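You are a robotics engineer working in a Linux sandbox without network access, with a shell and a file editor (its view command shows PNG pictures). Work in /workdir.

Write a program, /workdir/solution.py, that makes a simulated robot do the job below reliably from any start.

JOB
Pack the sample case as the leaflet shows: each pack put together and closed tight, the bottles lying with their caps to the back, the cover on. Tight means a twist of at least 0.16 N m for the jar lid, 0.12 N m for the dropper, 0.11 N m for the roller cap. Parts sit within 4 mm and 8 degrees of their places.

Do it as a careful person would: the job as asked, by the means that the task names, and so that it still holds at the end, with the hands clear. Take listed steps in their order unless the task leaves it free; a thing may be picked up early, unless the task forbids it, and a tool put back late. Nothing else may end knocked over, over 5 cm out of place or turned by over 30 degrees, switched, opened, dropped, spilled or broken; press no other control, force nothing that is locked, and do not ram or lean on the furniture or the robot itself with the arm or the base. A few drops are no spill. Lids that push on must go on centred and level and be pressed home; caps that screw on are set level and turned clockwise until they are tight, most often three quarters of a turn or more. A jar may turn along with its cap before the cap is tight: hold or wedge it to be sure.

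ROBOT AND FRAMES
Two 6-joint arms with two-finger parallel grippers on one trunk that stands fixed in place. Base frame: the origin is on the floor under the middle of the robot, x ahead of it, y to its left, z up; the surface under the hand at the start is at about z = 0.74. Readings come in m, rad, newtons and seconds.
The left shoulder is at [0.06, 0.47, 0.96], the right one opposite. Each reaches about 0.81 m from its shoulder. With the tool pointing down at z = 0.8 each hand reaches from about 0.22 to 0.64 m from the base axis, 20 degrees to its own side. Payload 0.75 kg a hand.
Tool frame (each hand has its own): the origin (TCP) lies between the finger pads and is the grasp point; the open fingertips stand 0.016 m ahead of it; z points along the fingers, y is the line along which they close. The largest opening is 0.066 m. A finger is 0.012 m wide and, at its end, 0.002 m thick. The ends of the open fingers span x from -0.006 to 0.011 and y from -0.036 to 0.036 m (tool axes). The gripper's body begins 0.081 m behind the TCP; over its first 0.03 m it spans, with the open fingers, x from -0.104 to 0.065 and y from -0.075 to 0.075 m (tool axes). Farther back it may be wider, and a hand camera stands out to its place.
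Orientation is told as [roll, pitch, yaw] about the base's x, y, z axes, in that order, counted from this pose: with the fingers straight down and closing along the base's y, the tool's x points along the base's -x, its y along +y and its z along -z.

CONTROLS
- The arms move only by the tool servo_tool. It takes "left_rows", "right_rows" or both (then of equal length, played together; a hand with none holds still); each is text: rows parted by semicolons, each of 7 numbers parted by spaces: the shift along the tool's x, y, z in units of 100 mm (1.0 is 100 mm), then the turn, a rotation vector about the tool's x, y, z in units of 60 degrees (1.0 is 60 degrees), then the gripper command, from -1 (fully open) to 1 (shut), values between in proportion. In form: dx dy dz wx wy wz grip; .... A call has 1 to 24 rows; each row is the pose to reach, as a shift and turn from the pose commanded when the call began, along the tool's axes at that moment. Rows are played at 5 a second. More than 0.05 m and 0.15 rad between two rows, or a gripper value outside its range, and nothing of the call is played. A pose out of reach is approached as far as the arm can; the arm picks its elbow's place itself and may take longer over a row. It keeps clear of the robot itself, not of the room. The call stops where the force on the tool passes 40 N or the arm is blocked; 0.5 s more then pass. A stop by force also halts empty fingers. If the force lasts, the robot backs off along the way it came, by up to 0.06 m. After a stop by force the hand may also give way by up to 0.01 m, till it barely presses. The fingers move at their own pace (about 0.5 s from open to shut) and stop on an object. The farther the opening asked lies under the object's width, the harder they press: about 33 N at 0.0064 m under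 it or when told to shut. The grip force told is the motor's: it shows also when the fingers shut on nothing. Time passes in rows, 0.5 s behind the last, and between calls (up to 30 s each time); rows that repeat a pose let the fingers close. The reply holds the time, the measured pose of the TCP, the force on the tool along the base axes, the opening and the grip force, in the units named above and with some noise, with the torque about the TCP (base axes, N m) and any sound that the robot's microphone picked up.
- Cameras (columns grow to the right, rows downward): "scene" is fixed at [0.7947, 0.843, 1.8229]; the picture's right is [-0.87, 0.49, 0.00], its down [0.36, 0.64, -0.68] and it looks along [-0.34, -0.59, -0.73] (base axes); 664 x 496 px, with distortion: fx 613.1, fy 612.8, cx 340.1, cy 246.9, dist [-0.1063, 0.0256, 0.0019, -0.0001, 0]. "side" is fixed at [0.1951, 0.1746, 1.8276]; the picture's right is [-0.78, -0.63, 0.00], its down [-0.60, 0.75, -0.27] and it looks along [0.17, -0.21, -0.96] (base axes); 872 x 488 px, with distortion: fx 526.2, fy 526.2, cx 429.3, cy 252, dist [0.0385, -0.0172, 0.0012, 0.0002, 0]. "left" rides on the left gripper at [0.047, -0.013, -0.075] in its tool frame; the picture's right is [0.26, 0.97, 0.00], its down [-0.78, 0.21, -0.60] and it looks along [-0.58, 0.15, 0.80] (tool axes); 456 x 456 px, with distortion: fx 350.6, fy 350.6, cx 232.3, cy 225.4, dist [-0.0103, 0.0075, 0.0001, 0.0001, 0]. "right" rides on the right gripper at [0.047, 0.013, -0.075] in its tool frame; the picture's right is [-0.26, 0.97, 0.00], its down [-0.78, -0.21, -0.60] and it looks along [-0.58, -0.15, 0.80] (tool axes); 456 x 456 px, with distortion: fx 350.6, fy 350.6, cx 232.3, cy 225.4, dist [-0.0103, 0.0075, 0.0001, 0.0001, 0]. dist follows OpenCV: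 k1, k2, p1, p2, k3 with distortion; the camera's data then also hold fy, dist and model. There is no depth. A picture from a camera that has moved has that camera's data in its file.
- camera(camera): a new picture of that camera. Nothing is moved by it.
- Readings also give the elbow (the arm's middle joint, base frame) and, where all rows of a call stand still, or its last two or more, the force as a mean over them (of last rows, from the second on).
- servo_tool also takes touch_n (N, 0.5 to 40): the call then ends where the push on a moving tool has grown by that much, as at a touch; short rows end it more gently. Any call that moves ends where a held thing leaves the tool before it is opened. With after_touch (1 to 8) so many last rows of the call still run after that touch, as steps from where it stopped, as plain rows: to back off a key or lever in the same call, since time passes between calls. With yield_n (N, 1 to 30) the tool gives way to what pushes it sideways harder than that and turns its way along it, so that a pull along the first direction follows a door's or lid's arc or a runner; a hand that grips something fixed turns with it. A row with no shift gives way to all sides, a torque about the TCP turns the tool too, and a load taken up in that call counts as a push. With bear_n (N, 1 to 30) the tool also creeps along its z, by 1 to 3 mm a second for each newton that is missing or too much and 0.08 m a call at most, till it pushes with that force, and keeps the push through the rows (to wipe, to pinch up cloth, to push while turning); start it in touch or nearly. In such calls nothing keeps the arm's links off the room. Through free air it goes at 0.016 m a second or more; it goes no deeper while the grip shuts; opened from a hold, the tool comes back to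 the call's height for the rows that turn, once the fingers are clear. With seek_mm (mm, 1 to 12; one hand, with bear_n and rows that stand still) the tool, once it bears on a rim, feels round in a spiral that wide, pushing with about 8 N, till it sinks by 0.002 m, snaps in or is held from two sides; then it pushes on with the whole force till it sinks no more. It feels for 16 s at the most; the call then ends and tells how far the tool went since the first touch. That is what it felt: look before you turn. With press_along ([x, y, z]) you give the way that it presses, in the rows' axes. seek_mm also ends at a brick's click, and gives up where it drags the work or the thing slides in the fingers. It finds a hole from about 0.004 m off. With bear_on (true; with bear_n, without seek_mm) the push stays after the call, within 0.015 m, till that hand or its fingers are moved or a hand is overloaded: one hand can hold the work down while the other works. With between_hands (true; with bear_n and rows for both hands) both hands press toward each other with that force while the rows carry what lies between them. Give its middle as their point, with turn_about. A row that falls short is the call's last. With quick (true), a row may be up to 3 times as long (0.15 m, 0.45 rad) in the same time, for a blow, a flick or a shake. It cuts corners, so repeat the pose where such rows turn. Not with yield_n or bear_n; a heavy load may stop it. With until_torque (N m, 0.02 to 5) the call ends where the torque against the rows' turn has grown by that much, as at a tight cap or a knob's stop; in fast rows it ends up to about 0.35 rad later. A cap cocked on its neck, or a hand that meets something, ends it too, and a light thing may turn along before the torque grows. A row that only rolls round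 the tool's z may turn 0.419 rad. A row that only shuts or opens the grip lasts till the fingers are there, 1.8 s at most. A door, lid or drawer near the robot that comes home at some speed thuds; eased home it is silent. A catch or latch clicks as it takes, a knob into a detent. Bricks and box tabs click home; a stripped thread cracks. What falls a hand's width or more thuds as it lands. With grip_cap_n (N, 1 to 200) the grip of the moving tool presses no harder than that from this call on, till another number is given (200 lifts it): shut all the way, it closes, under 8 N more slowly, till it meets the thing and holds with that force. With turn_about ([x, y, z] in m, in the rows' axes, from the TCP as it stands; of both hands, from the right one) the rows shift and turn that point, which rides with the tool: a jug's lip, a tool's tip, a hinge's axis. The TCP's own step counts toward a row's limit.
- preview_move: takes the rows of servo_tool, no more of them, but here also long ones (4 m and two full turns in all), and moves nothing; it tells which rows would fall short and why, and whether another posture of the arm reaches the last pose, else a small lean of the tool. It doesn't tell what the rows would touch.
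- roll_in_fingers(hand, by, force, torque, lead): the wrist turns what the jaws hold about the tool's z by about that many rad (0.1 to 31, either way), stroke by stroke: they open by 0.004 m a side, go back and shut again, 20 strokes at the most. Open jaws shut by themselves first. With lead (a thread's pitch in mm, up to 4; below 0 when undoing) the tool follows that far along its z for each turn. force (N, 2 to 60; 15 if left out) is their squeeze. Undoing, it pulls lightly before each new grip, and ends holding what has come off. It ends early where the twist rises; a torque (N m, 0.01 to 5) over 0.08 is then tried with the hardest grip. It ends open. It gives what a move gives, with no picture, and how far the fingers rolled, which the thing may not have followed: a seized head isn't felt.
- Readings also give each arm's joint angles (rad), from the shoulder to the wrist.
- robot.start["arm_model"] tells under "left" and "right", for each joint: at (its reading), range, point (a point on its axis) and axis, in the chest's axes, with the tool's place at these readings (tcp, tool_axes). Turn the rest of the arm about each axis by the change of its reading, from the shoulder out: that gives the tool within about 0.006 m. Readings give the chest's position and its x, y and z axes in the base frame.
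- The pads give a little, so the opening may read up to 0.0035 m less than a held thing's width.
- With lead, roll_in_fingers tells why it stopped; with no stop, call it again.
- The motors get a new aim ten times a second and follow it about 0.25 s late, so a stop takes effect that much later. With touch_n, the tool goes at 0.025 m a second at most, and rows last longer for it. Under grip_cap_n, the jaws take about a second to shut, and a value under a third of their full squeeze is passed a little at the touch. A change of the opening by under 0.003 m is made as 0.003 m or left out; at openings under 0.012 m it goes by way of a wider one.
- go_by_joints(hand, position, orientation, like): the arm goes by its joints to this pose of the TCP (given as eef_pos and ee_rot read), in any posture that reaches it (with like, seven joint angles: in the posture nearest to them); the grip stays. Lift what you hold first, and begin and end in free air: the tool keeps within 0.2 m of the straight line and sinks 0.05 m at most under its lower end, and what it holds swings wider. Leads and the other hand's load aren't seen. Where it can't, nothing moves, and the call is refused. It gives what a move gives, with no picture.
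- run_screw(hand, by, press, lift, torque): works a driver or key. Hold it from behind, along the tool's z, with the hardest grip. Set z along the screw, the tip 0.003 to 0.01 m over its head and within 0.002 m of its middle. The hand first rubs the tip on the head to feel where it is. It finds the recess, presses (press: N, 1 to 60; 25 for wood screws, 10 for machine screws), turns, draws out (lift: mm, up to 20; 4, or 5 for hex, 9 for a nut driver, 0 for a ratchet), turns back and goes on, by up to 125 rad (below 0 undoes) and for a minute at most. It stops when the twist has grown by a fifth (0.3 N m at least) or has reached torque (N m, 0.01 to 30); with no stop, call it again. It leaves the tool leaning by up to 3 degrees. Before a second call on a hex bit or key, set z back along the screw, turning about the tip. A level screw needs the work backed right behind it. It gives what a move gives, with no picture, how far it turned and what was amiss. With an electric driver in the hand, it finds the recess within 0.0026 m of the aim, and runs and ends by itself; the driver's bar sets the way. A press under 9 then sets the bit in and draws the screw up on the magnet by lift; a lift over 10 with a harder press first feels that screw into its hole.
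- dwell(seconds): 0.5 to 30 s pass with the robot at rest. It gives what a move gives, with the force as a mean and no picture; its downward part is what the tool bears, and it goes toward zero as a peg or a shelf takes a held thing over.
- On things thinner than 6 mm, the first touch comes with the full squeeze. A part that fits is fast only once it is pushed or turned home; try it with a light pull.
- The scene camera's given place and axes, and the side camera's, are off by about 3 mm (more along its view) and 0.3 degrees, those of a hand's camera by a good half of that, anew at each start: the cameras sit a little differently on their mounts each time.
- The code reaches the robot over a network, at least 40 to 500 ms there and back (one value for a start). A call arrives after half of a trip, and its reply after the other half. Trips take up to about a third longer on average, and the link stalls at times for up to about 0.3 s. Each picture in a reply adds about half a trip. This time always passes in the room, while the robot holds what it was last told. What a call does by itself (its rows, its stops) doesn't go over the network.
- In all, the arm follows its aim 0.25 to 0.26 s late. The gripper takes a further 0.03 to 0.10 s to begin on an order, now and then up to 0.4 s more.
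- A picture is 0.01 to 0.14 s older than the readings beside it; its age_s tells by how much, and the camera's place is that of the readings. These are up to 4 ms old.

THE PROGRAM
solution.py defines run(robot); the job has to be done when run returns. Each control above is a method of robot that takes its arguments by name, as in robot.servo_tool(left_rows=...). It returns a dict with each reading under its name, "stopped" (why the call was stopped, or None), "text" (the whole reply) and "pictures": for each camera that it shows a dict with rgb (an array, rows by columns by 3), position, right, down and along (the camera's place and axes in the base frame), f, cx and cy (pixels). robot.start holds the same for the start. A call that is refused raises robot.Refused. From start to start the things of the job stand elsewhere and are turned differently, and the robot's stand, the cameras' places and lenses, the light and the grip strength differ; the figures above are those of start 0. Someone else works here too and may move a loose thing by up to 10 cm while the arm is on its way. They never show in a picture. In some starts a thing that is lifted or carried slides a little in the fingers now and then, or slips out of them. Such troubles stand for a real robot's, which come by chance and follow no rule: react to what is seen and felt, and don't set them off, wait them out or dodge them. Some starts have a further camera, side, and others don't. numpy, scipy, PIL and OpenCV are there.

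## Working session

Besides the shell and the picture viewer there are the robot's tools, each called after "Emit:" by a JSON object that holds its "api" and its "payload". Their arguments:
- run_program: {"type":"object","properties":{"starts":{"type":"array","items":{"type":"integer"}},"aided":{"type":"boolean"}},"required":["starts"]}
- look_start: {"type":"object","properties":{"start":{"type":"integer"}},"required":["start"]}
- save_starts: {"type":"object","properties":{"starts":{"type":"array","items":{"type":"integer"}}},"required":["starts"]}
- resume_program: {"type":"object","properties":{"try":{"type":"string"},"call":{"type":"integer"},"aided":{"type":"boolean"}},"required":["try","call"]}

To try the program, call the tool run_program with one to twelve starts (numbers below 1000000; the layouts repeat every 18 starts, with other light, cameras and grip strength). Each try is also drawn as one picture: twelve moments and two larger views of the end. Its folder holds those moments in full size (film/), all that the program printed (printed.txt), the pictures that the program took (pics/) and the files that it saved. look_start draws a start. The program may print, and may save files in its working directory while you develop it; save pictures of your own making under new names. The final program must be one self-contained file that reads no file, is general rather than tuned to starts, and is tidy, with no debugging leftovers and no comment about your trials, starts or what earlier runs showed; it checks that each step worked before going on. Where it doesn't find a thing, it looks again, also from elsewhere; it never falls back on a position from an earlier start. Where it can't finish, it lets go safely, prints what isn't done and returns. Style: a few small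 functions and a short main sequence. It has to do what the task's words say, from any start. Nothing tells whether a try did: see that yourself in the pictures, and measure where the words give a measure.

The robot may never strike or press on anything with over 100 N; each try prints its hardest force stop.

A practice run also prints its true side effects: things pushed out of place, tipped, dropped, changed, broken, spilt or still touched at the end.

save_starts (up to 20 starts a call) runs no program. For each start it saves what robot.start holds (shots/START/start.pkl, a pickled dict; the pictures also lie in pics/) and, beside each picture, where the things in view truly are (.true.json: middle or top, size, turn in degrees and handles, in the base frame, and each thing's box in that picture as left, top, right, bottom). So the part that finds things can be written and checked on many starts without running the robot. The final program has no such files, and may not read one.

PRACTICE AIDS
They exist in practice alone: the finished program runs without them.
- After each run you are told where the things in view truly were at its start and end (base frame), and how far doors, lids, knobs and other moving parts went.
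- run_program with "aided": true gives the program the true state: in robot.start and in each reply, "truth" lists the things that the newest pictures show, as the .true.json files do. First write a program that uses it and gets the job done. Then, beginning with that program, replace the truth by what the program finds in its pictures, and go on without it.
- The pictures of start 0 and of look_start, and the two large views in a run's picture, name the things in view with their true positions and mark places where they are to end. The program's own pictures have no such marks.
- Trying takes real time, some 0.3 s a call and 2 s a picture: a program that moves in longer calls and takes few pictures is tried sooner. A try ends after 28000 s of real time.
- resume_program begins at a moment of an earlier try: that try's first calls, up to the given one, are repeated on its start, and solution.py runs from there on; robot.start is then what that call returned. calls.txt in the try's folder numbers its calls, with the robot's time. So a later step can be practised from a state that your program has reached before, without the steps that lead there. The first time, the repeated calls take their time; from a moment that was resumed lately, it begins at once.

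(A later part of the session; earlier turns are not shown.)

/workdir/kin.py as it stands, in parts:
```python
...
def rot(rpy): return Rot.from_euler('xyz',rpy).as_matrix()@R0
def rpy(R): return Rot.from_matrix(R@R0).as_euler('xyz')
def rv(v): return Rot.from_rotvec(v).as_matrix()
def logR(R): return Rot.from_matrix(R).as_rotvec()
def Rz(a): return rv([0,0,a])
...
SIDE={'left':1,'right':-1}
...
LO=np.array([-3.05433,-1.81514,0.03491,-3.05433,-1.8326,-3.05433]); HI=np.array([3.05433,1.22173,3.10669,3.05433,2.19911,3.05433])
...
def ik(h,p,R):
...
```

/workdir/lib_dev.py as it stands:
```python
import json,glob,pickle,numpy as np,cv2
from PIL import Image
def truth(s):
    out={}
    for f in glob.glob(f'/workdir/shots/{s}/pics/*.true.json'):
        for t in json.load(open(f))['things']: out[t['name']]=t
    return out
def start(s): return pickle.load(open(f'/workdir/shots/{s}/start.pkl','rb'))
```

View /workdir/runs/003_start0/film.png

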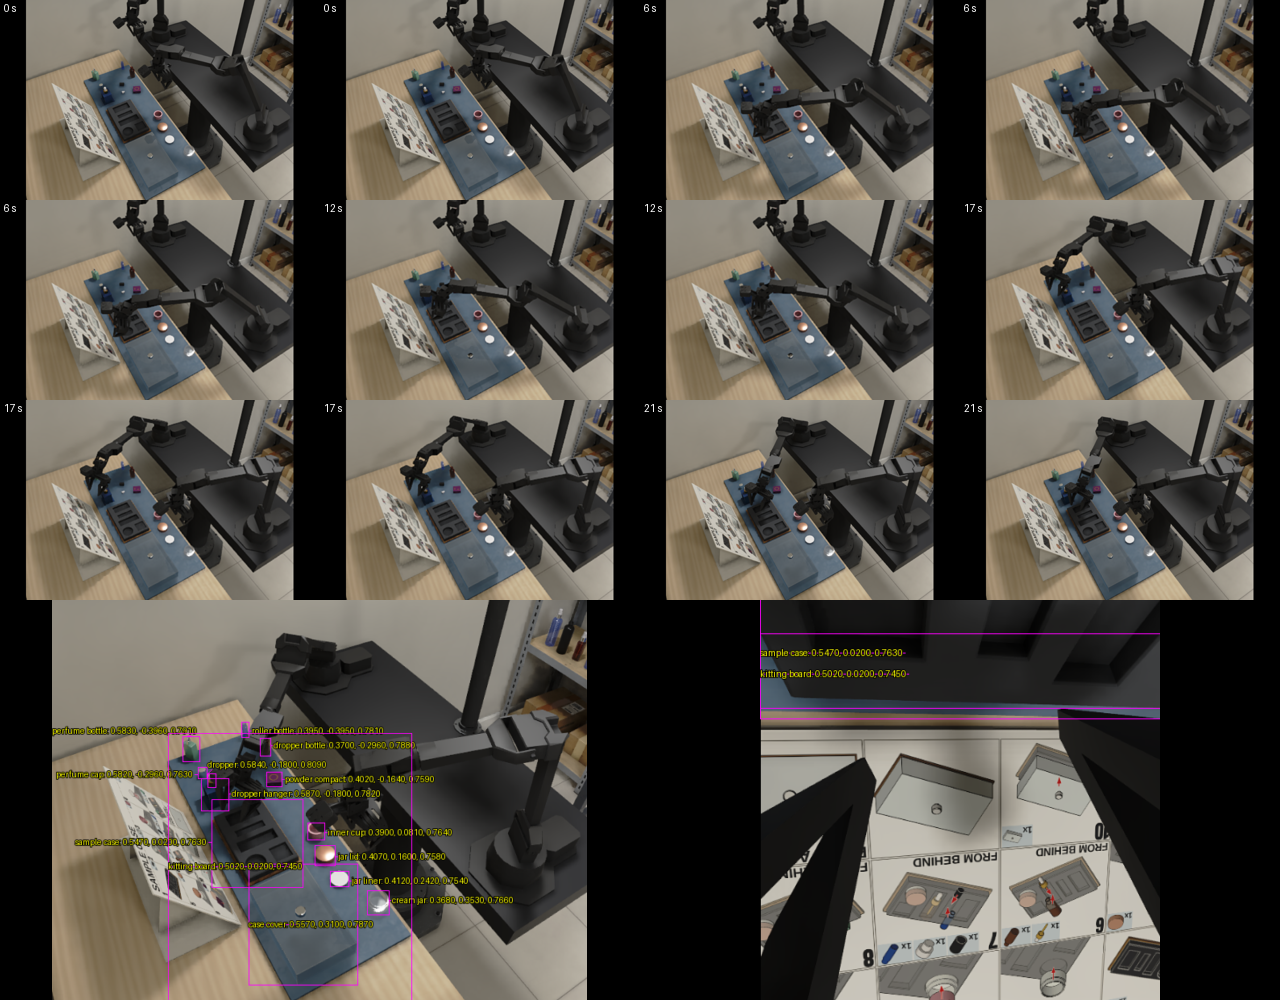

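```bash
cd /workdir; python3 -c "
from lib_dev import *
fs=['002_left','008_left','010_left','012_left','015_left','020_right','022_right','024_right']
ims=[cv2.resize(np.array(Image.open(f'runs/003_start0/pics/{f}.png').convert('RGB'))[::-1,::-1],None,fx=2,fy=2,interpolation=cv2.INTER_CUBIC) for f in fs]
Image.fromarray(np.vstack([np.hstack(ims[0:2]),np.hstack(ims[2:4])])).save('view/a.png')
Image.fromarray(np.vstack([np.hstack(ims[4:6]),np.hstack(ims[6:8])])).save('view/b.png')
"
```

```text
(no output)
```

View /workdir/view/a.png

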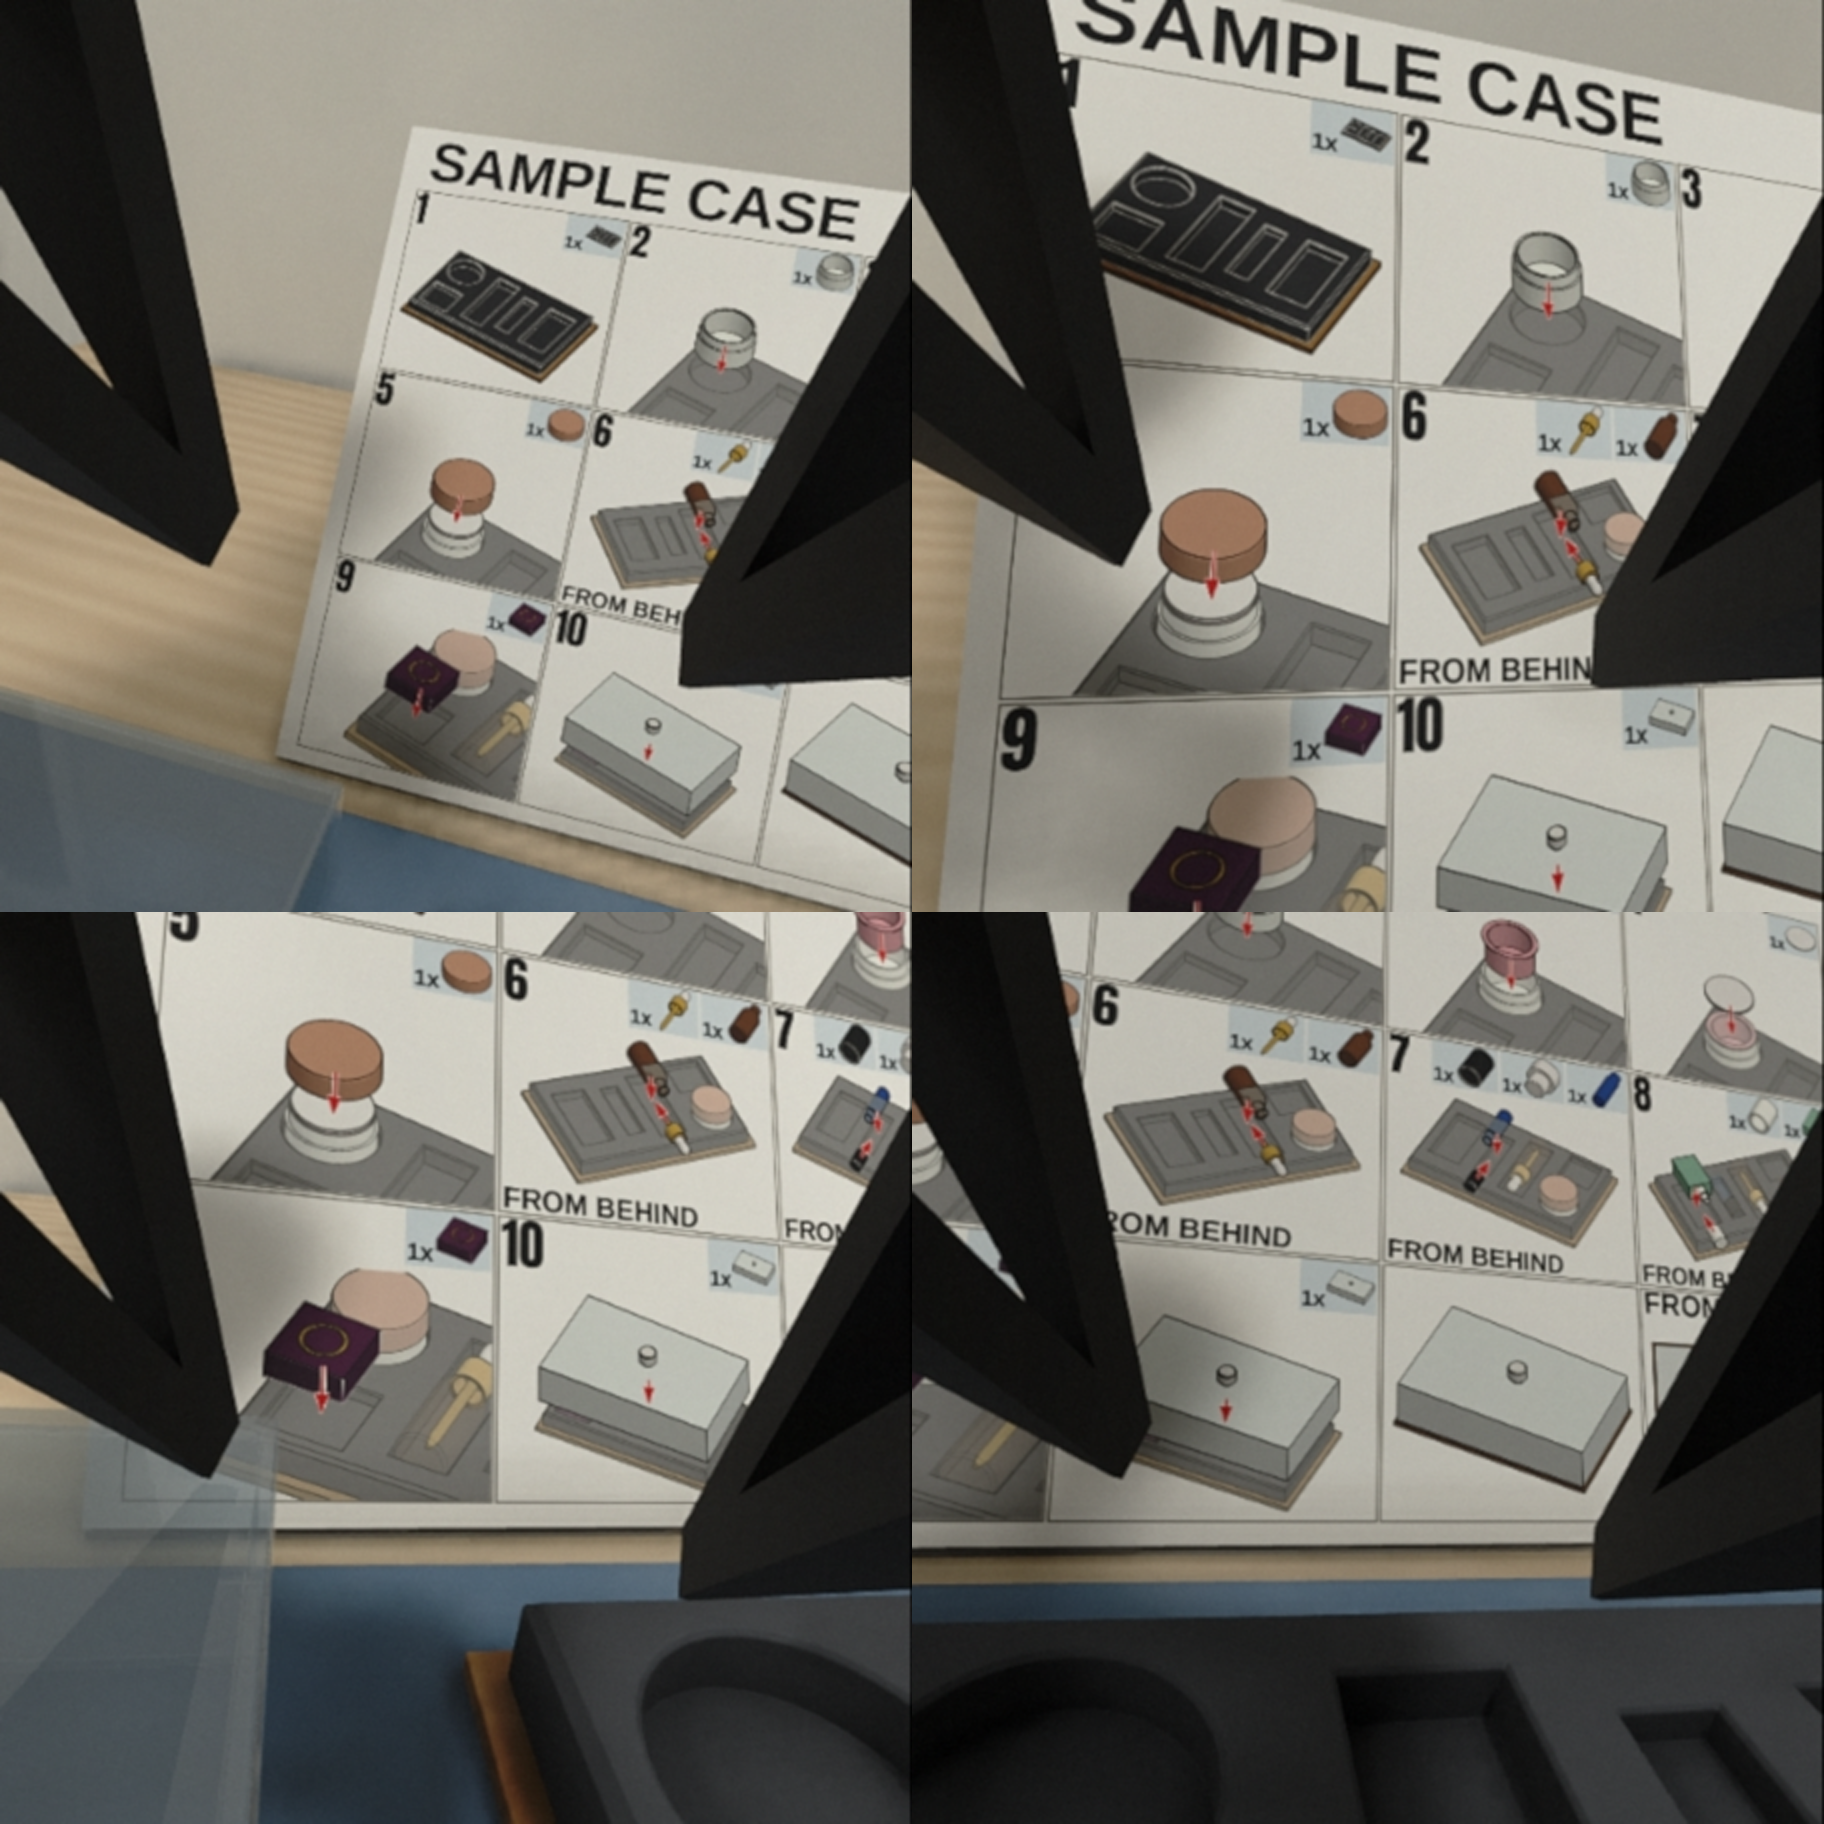

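View /workdir/view/b.png

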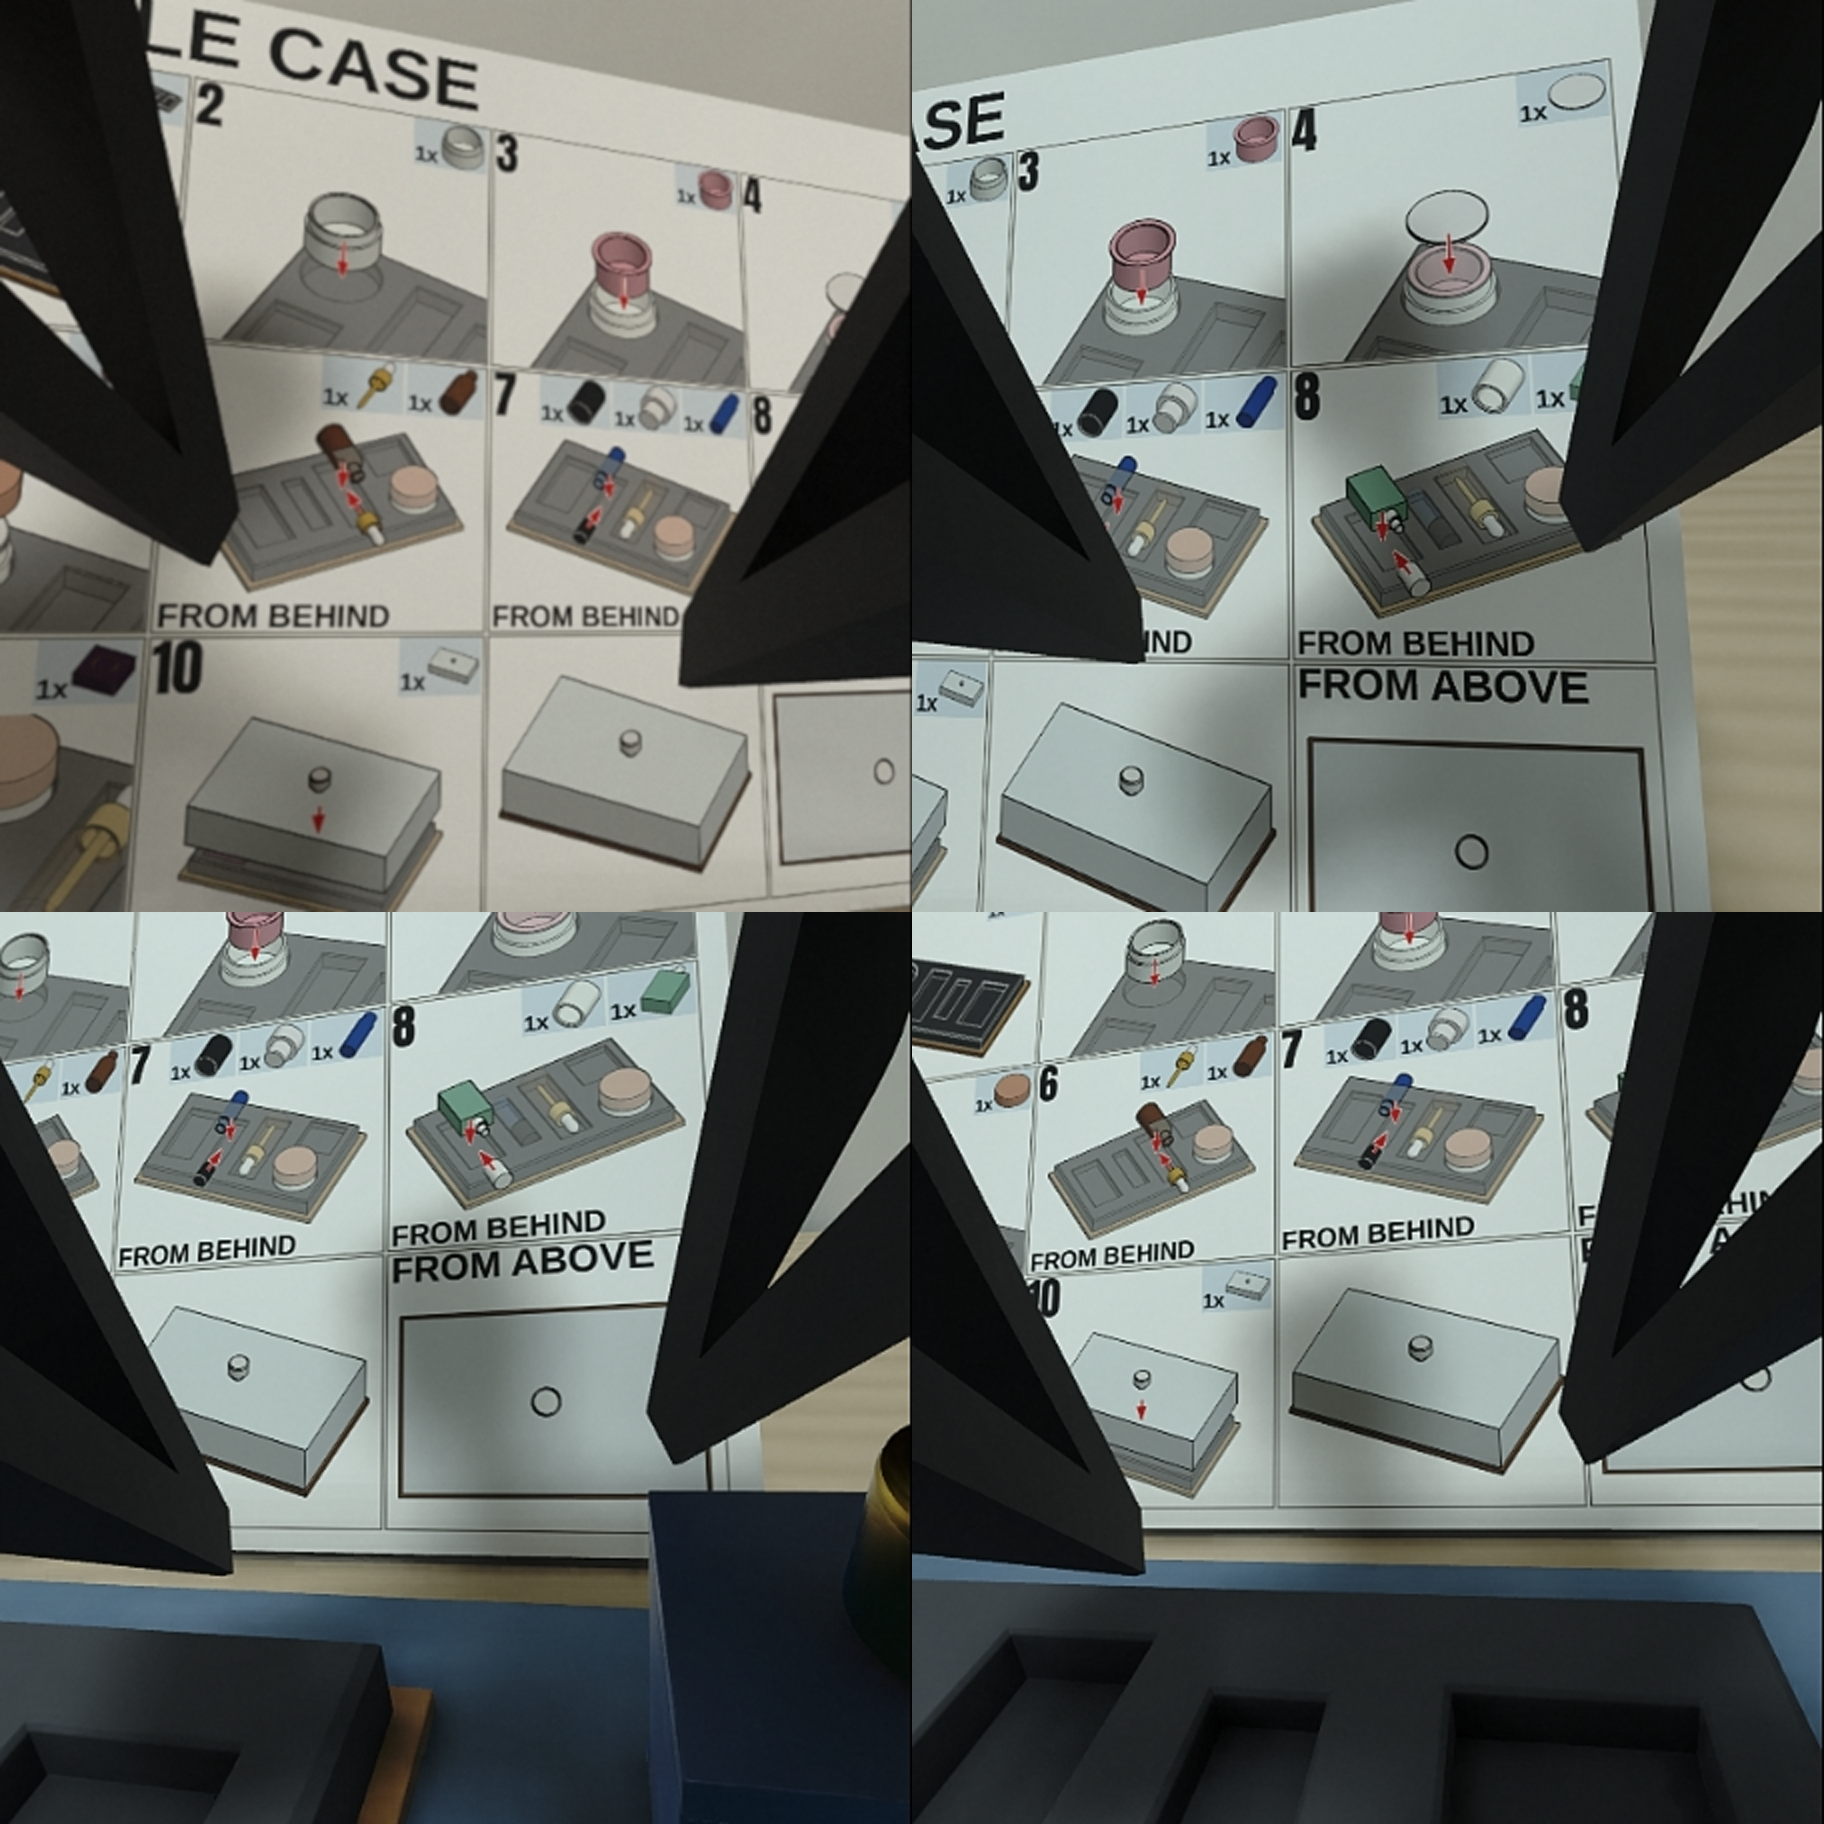

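```bash
cd /workdir
cat > devrob.py <<'E'
import pickle,time
from kin import *
class Dev:
    def __init__(s,robot):
        s.robot=robot; s.log=[]; s.r=robot.start; s.cmd={}; s.grip={'left':-1,'right':-1}
    def call(s,name,**kw):
        t=time.time()
        r=getattr(s.robot,name)(**kw)
        if 'time_s' in r: s.r=r
        s.log.append(dict(name=name,kw=kw,r=r,last=s.r if name=='camera' else None,cmd=dict(s.cmd),dt=time.time()-t)); return r
    def save(s): pickle.dump(s.log,open('log.pkl','wb'))
    def joints(s,h,p,R,like=None):
        old=s.cmd.get(h); s.cmd[h]=(np.array(p,float),R)
        kw={} if like is None else dict(like=[float(v) for v in np.insert(like,2,0)])
        try: return s.call('go_by_joints',hand=h,position=[float(v) for v in p],orientation=[float(v) for v in rpy(R)],**kw)
        except s.robot.Refused as e:
            s.cmd[h]=old; print('refused',h,np.round(p,3),e); return None
    def play(s,h,poses,grip=None,**kw):
        if grip is not None: s.grip[h]=grip
        for i in range(0,len(poses),24):
            p0,R0_=s.cmd[h]; part=poses[i:i+24]
            rows=';'.join(' '.join('%.5f'%v for v in (*(R0_.T@(p-p0)*10),*(logR(R0_.T@R)*3/np.pi),s.grip[h])) for p,R in part)
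            s.cmd[h]=part[-1]
            r=s.call('servo_tool',**{h+'_rows':rows},**kw)
            if r['stopped']: print('stopped',r['stopped']); break
        return r
    def line(s,h,p,R=None,step=0.04,turn=0.14,hold=0,**kw):
        p0,R0_=s.cmd[h]; p=np.array(p,float); R=R0_ if R is None else R; w=logR(R0_.T@R)
        n=int(max(1,np.ceil(np.linalg.norm(p-p0)/step),np.ceil(np.linalg.norm(w)/turn)))
        return s.play(h,[(p0+(p-p0)*k/n,R0_@rv(w*k/n)) for k in list(range(1,n+1))+[n]*hold],**kw)
    def pose(s,h): return np.array(s.r[h+'_eef_pos']),rot(s.r[h+'_ee_rot'])
    def pic(s,c): return s.call('camera',camera=c)['pictures'][c]
    def dwell(s,t): return s.call('dwell',seconds=t)
CAM={h:np.array([0.047,-0.013*SIDE[h],-0.075]) for h in SIDE}
ALONG={h:np.array([-0.58,0.15*SIDE[h],0.80])/np.linalg.norm([0.58,0.15,0.8]) for h in SIDE}
def look_pose(h,target,dist,R): return np.array(target)-R@(CAM[h]+ALONG[h]*dist)
E
cat > solution.py <<'E'
import sys; sys.path.insert(0,'/workdir')
from devrob import *
def run(robot):
    d=Dev(robot); rng=np.random.default_rng(1)
    T={t['name']:np.array(t['centre']) for t in robot.start['truth']}
    case=T['sample case']
    home={'left':[0.3,0.36,1.05],'right':[0.3,-0.36,1.05]}
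    for h in SIDE: d.joints(h,home[h],rot([0,0,0]))
    d.dwell(1); d.pic('scene'); d.pic('side')
    for h in SIDE:
        n=0
        while n<45:
            R=Rz(rng.uniform(-2.2,2.2))@rot([rng.uniform(-.5,.5),rng.uniform(-.7,.9),0])
            p=look_pose(h,case+[rng.uniform(-.05,.06),rng.uniform(-.05,.05),0],rng.uniform(0.24,0.42),R)
            if p[2]<0.92 or p[2]>1.15 or p[0]>case[0]+0.02 or p[1]*SIDE[h]<-0.12: continue
            qs=[q for q in ik(h,p,R) if abs(q[3])<1.8 and (q>LO+.1).all() and (q<HI-.1).all() and q[2]>0.45]
            if not qs or (p-R[:,2]*0.2)[2]<1.0: continue
            if d.joints(h,p,R,qs[0]) is None: continue
            n+=1; d.dwell(1); d.pic(h)
        d.joints(h,home[h],rot([0,0,0]),ik(h,home[h],rot([0,0,0]))[0])
    d.save()
E
```

```text
(no output)
```

Emit:
{"api": "run_program", "payload": {"starts": [0,9], "aided": true}}

```text
start 0: the program ran to its end; ended at 405 s after 277 calls; force stops 0; side effects: none; picture: runs/004_start0/film.png
truly, at the start (base frame, m): cream jar middle [0.368, 0.353, 0.766], turned -46.0 degrees; inner cup middle [0.39, 0.081, 0.764], turned 134.0 degrees; jar liner middle [0.412, 0.242, 0.754], turned -90.0 degrees; dropper bottle middle [0.37, -0.296, 0.788], turned -54.0 degrees; roller bottle middle [0.395, -0.395, 0.781], turned 110.0 degrees; perfume bottle middle [0.583, -0.396, 0.791], turned -65.0 degrees; powder compact middle [0.402, -0.164, 0.759], turned 66.0 degrees; case cover middle [0.557, 0.31, 0.787], turned -90.0 degrees; jar lid middle [0.407, 0.16, 0.758], turned -90.0 degrees; dropper middle [0.587, -0.18, 0.809], turned -90.0 degrees; roller insert middle [0.484, -0.187, 0.757], turned -180.0 degrees; roller cap middle [0.463, -0.253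, 0.76], turned 151.0 degrees; perfume cap middle [0.582, -0.296, 0.763], turned 172.0 degrees; kitting board middle [0.502, 0.02, 0.745], turned -90.0 degrees; sample case middle [0.547, 0.02, 0.763], turned -90.0 degrees; dropper hanger middle [0.587, -0.18, 0.782], turned -90.0 degrees
truly, at the end (base frame, m): cream jar middle [0.368, 0.353, 0.766], turned -46.0 degrees; inner cup middle [0.39, 0.081, 0.764], turned 134.0 degrees; jar liner middle [0.412, 0.242, 0.754], turned -90.0 degrees; dropper bottle middle [0.37, -0.296, 0.788], turned -54.0 degrees; roller bottle middle [0.395, -0.395, 0.781], turned 110.0 degrees; perfume bottle middle [0.583, -0.396, 0.791], turned -65.0 degrees; powder compact middle [0.402, -0.164, 0.759], turned 66.0 degrees; case cover middle [0.557, 0.31, 0.787], turned -90.0 degrees; jar lid middle [0.407, 0.16, 0.758], turned -90.0 degrees; dropper middle [0.587, -0.18, 0.809], turned -90.0 degrees; roller insert middle [0.484, -0.187, 0.757], turned -180.0 degrees; roller cap middle [0.463, -0.253, 0.76], turned 151.0 degrees; perfume cap middle [0.582, -0.296, 0.763], turned 172.0 degrees; dropper hanger middle [0.587, -0.18, 0.782], turned -90.0 degrees

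start 9: the program ran to its end; ended at 375 s after 277 calls; force stops 0; side effects: none; picture: runs/004_start9/film.png
truly, at the start (base frame, m): cream jar middle [0.297, 0.413, 0.766], turned -32.0 degrees; inner cup middle [0.513, 0.192, 0.764], turned 48.0 degrees; jar liner middle [0.289, 0.138, 0.754], turned -60.0 degrees; dropper bottle middle [0.392, -0.149, 0.788], turned 37.0 degrees; roller bottle middle [0.264, -0.253, 0.781], turned 116.0 degrees; perfume bottle middle [0.311, -0.074, 0.791], turned 41.0 degrees; powder compact middle [0.287, -0.409, 0.759], turned -12.0 degrees; case cover middle [0.455, 0.382, 0.787], turned 88.0 degrees; jar lid middle [0.297, 0.037, 0.758], turned 128.0 degrees; dropper middle [0.487, -0.18, 0.809], turned -90.0 degrees; roller insert middle [0.516, -0.368, 0.757], turned 38.0 degrees; roller cap middle [0.344, -0.417, 0.76], turned 4.0 degrees; perfume cap middle [0.453, -0.401, 0.763], turned 29.0 degrees; dropper hanger middle [0.487, -0.18, 0.782], turned -90.0 degrees; kitting board middle [0.402, 0.02, 0.745], turned -90.0 degrees; sample case middle [0.447, 0.02, 0.763], turned -90.0 degrees
truly, at the end (base frame, m): cream jar middle [0.297, 0.413, 0.766], turned -32.0 degrees; inner cup middle [0.513, 0.192, 0.764], turned 48.0 degrees; jar liner middle [0.289, 0.138, 0.754], turned -60.0 degrees; dropper bottle middle [0.392, -0.149, 0.788], turned 37.0 degrees; roller bottle middle [0.264, -0.253, 0.781], turned 116.0 degrees; perfume bottle middle [0.311, -0.074, 0.791], turned 41.0 degrees; powder compact middle [0.287, -0.409, 0.759], turned -12.0 degrees; case cover middle [0.455, 0.382, 0.787], turned 88.0 degrees; jar lid middle [0.297, 0.037, 0.758], turned 128.0 degrees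; dropper middle [0.487, -0.18, 0.809], turned -90.0 degrees; roller insert middle [0.516, -0.368, 0.757], turned 38.0 degrees; roller cap middle [0.344, -0.417, 0.76], turned 4.0 degrees; perfume cap middle [0.453, -0.401, 0.763], turned 29.0 degrees; dropper hanger middle [0.487, -0.18, 0.782], turned -90.0 degrees
```

```bash
cd /workdir; ls -la --time-style=full-iso runs/*/solution.py runs/*/log.pkl
```

```text
-rw-r--r-- 1 agent agent     1727 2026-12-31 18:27:56.117819932 +0000 runs/002_start0/solution.py
-rw-r--r-- 1 agent agent     1220 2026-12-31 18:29:59.384563504 +0000 runs/003_start0/solution.py
-rw-r--r-- 1 agent agent 59465614 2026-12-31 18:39:19.240294791 +0000 runs/004_start0/log.pkl
-rw-r--r-- 1 agent agent     1059 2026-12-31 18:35:54.179079858 +0000 runs/004_start0/solution.py
-rw-r--r-- 1 agent agent 59464907 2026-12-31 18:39:16.420294656 +0000 runs/004_start9/log.pkl
-rw-r--r-- 1 agent agent     1059 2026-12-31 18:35:53.963230896 +0000 runs/004_start9/solution.py
```

```bash
cd /workdir; df -h . | tail -1; cat >> lib_dev.py <<'E'
def sheet(ims,name,cols=4,k=1.0,labels=None):
    ims=[cv2.resize(np.ascontiguousarray(i),None,fx=k,fy=k,interpolation=cv2.INTER_CUBIC if k>1 else cv2.INTER_AREA) if k!=1 else np.ascontiguousarray(i).copy() for i in ims]
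    ims=[np.dstack([i]*3) if i.ndim==2 else i for i in ims]
    h=max(i.shape[0] for i in ims); w=max(i.shape[1] for i in ims); rows=-(-len(ims)//cols)
    S=np.zeros((rows*h,cols*w,3),np.uint8)
    for n,i in enumerate(ims):
        y,x=n//cols*h,n%cols*w; S[y:y+i.shape[0],x:x+i.shape[1]]=i
        if labels is not None: cv2.putText(S,str(labels[n]),(x+3,y+15),0,0.5,(255,255,0),1,cv2.LINE_AA)
    Image.fromarray(S).save(f'/workdir/view/{name}.png')
def gam(im,g=0.6): return (255*(im/255.)**g).astype(np.uint8)
def shots_of(run):
    L=pickle.load(open(f'/workdir/runs/{run}/log.pkl','rb'))
    return [dict(cam=e['kw']['camera'],pic=e['r']['pictures'][e['kw']['camera']],r=e['last'],cmd=e['cmd']) for e in L if e['name']=='camera']
E
python3 -c "
from lib_dev import *
S=shots_of('004_start0')
ids=list(range(2,8))+list(range(47,53))
sheet([S[i]['pic']['rgb'] for i in ids],'a',labels=ids)
"
```

```text
/dev/vda        252G  1.6G   80G   2% /
```

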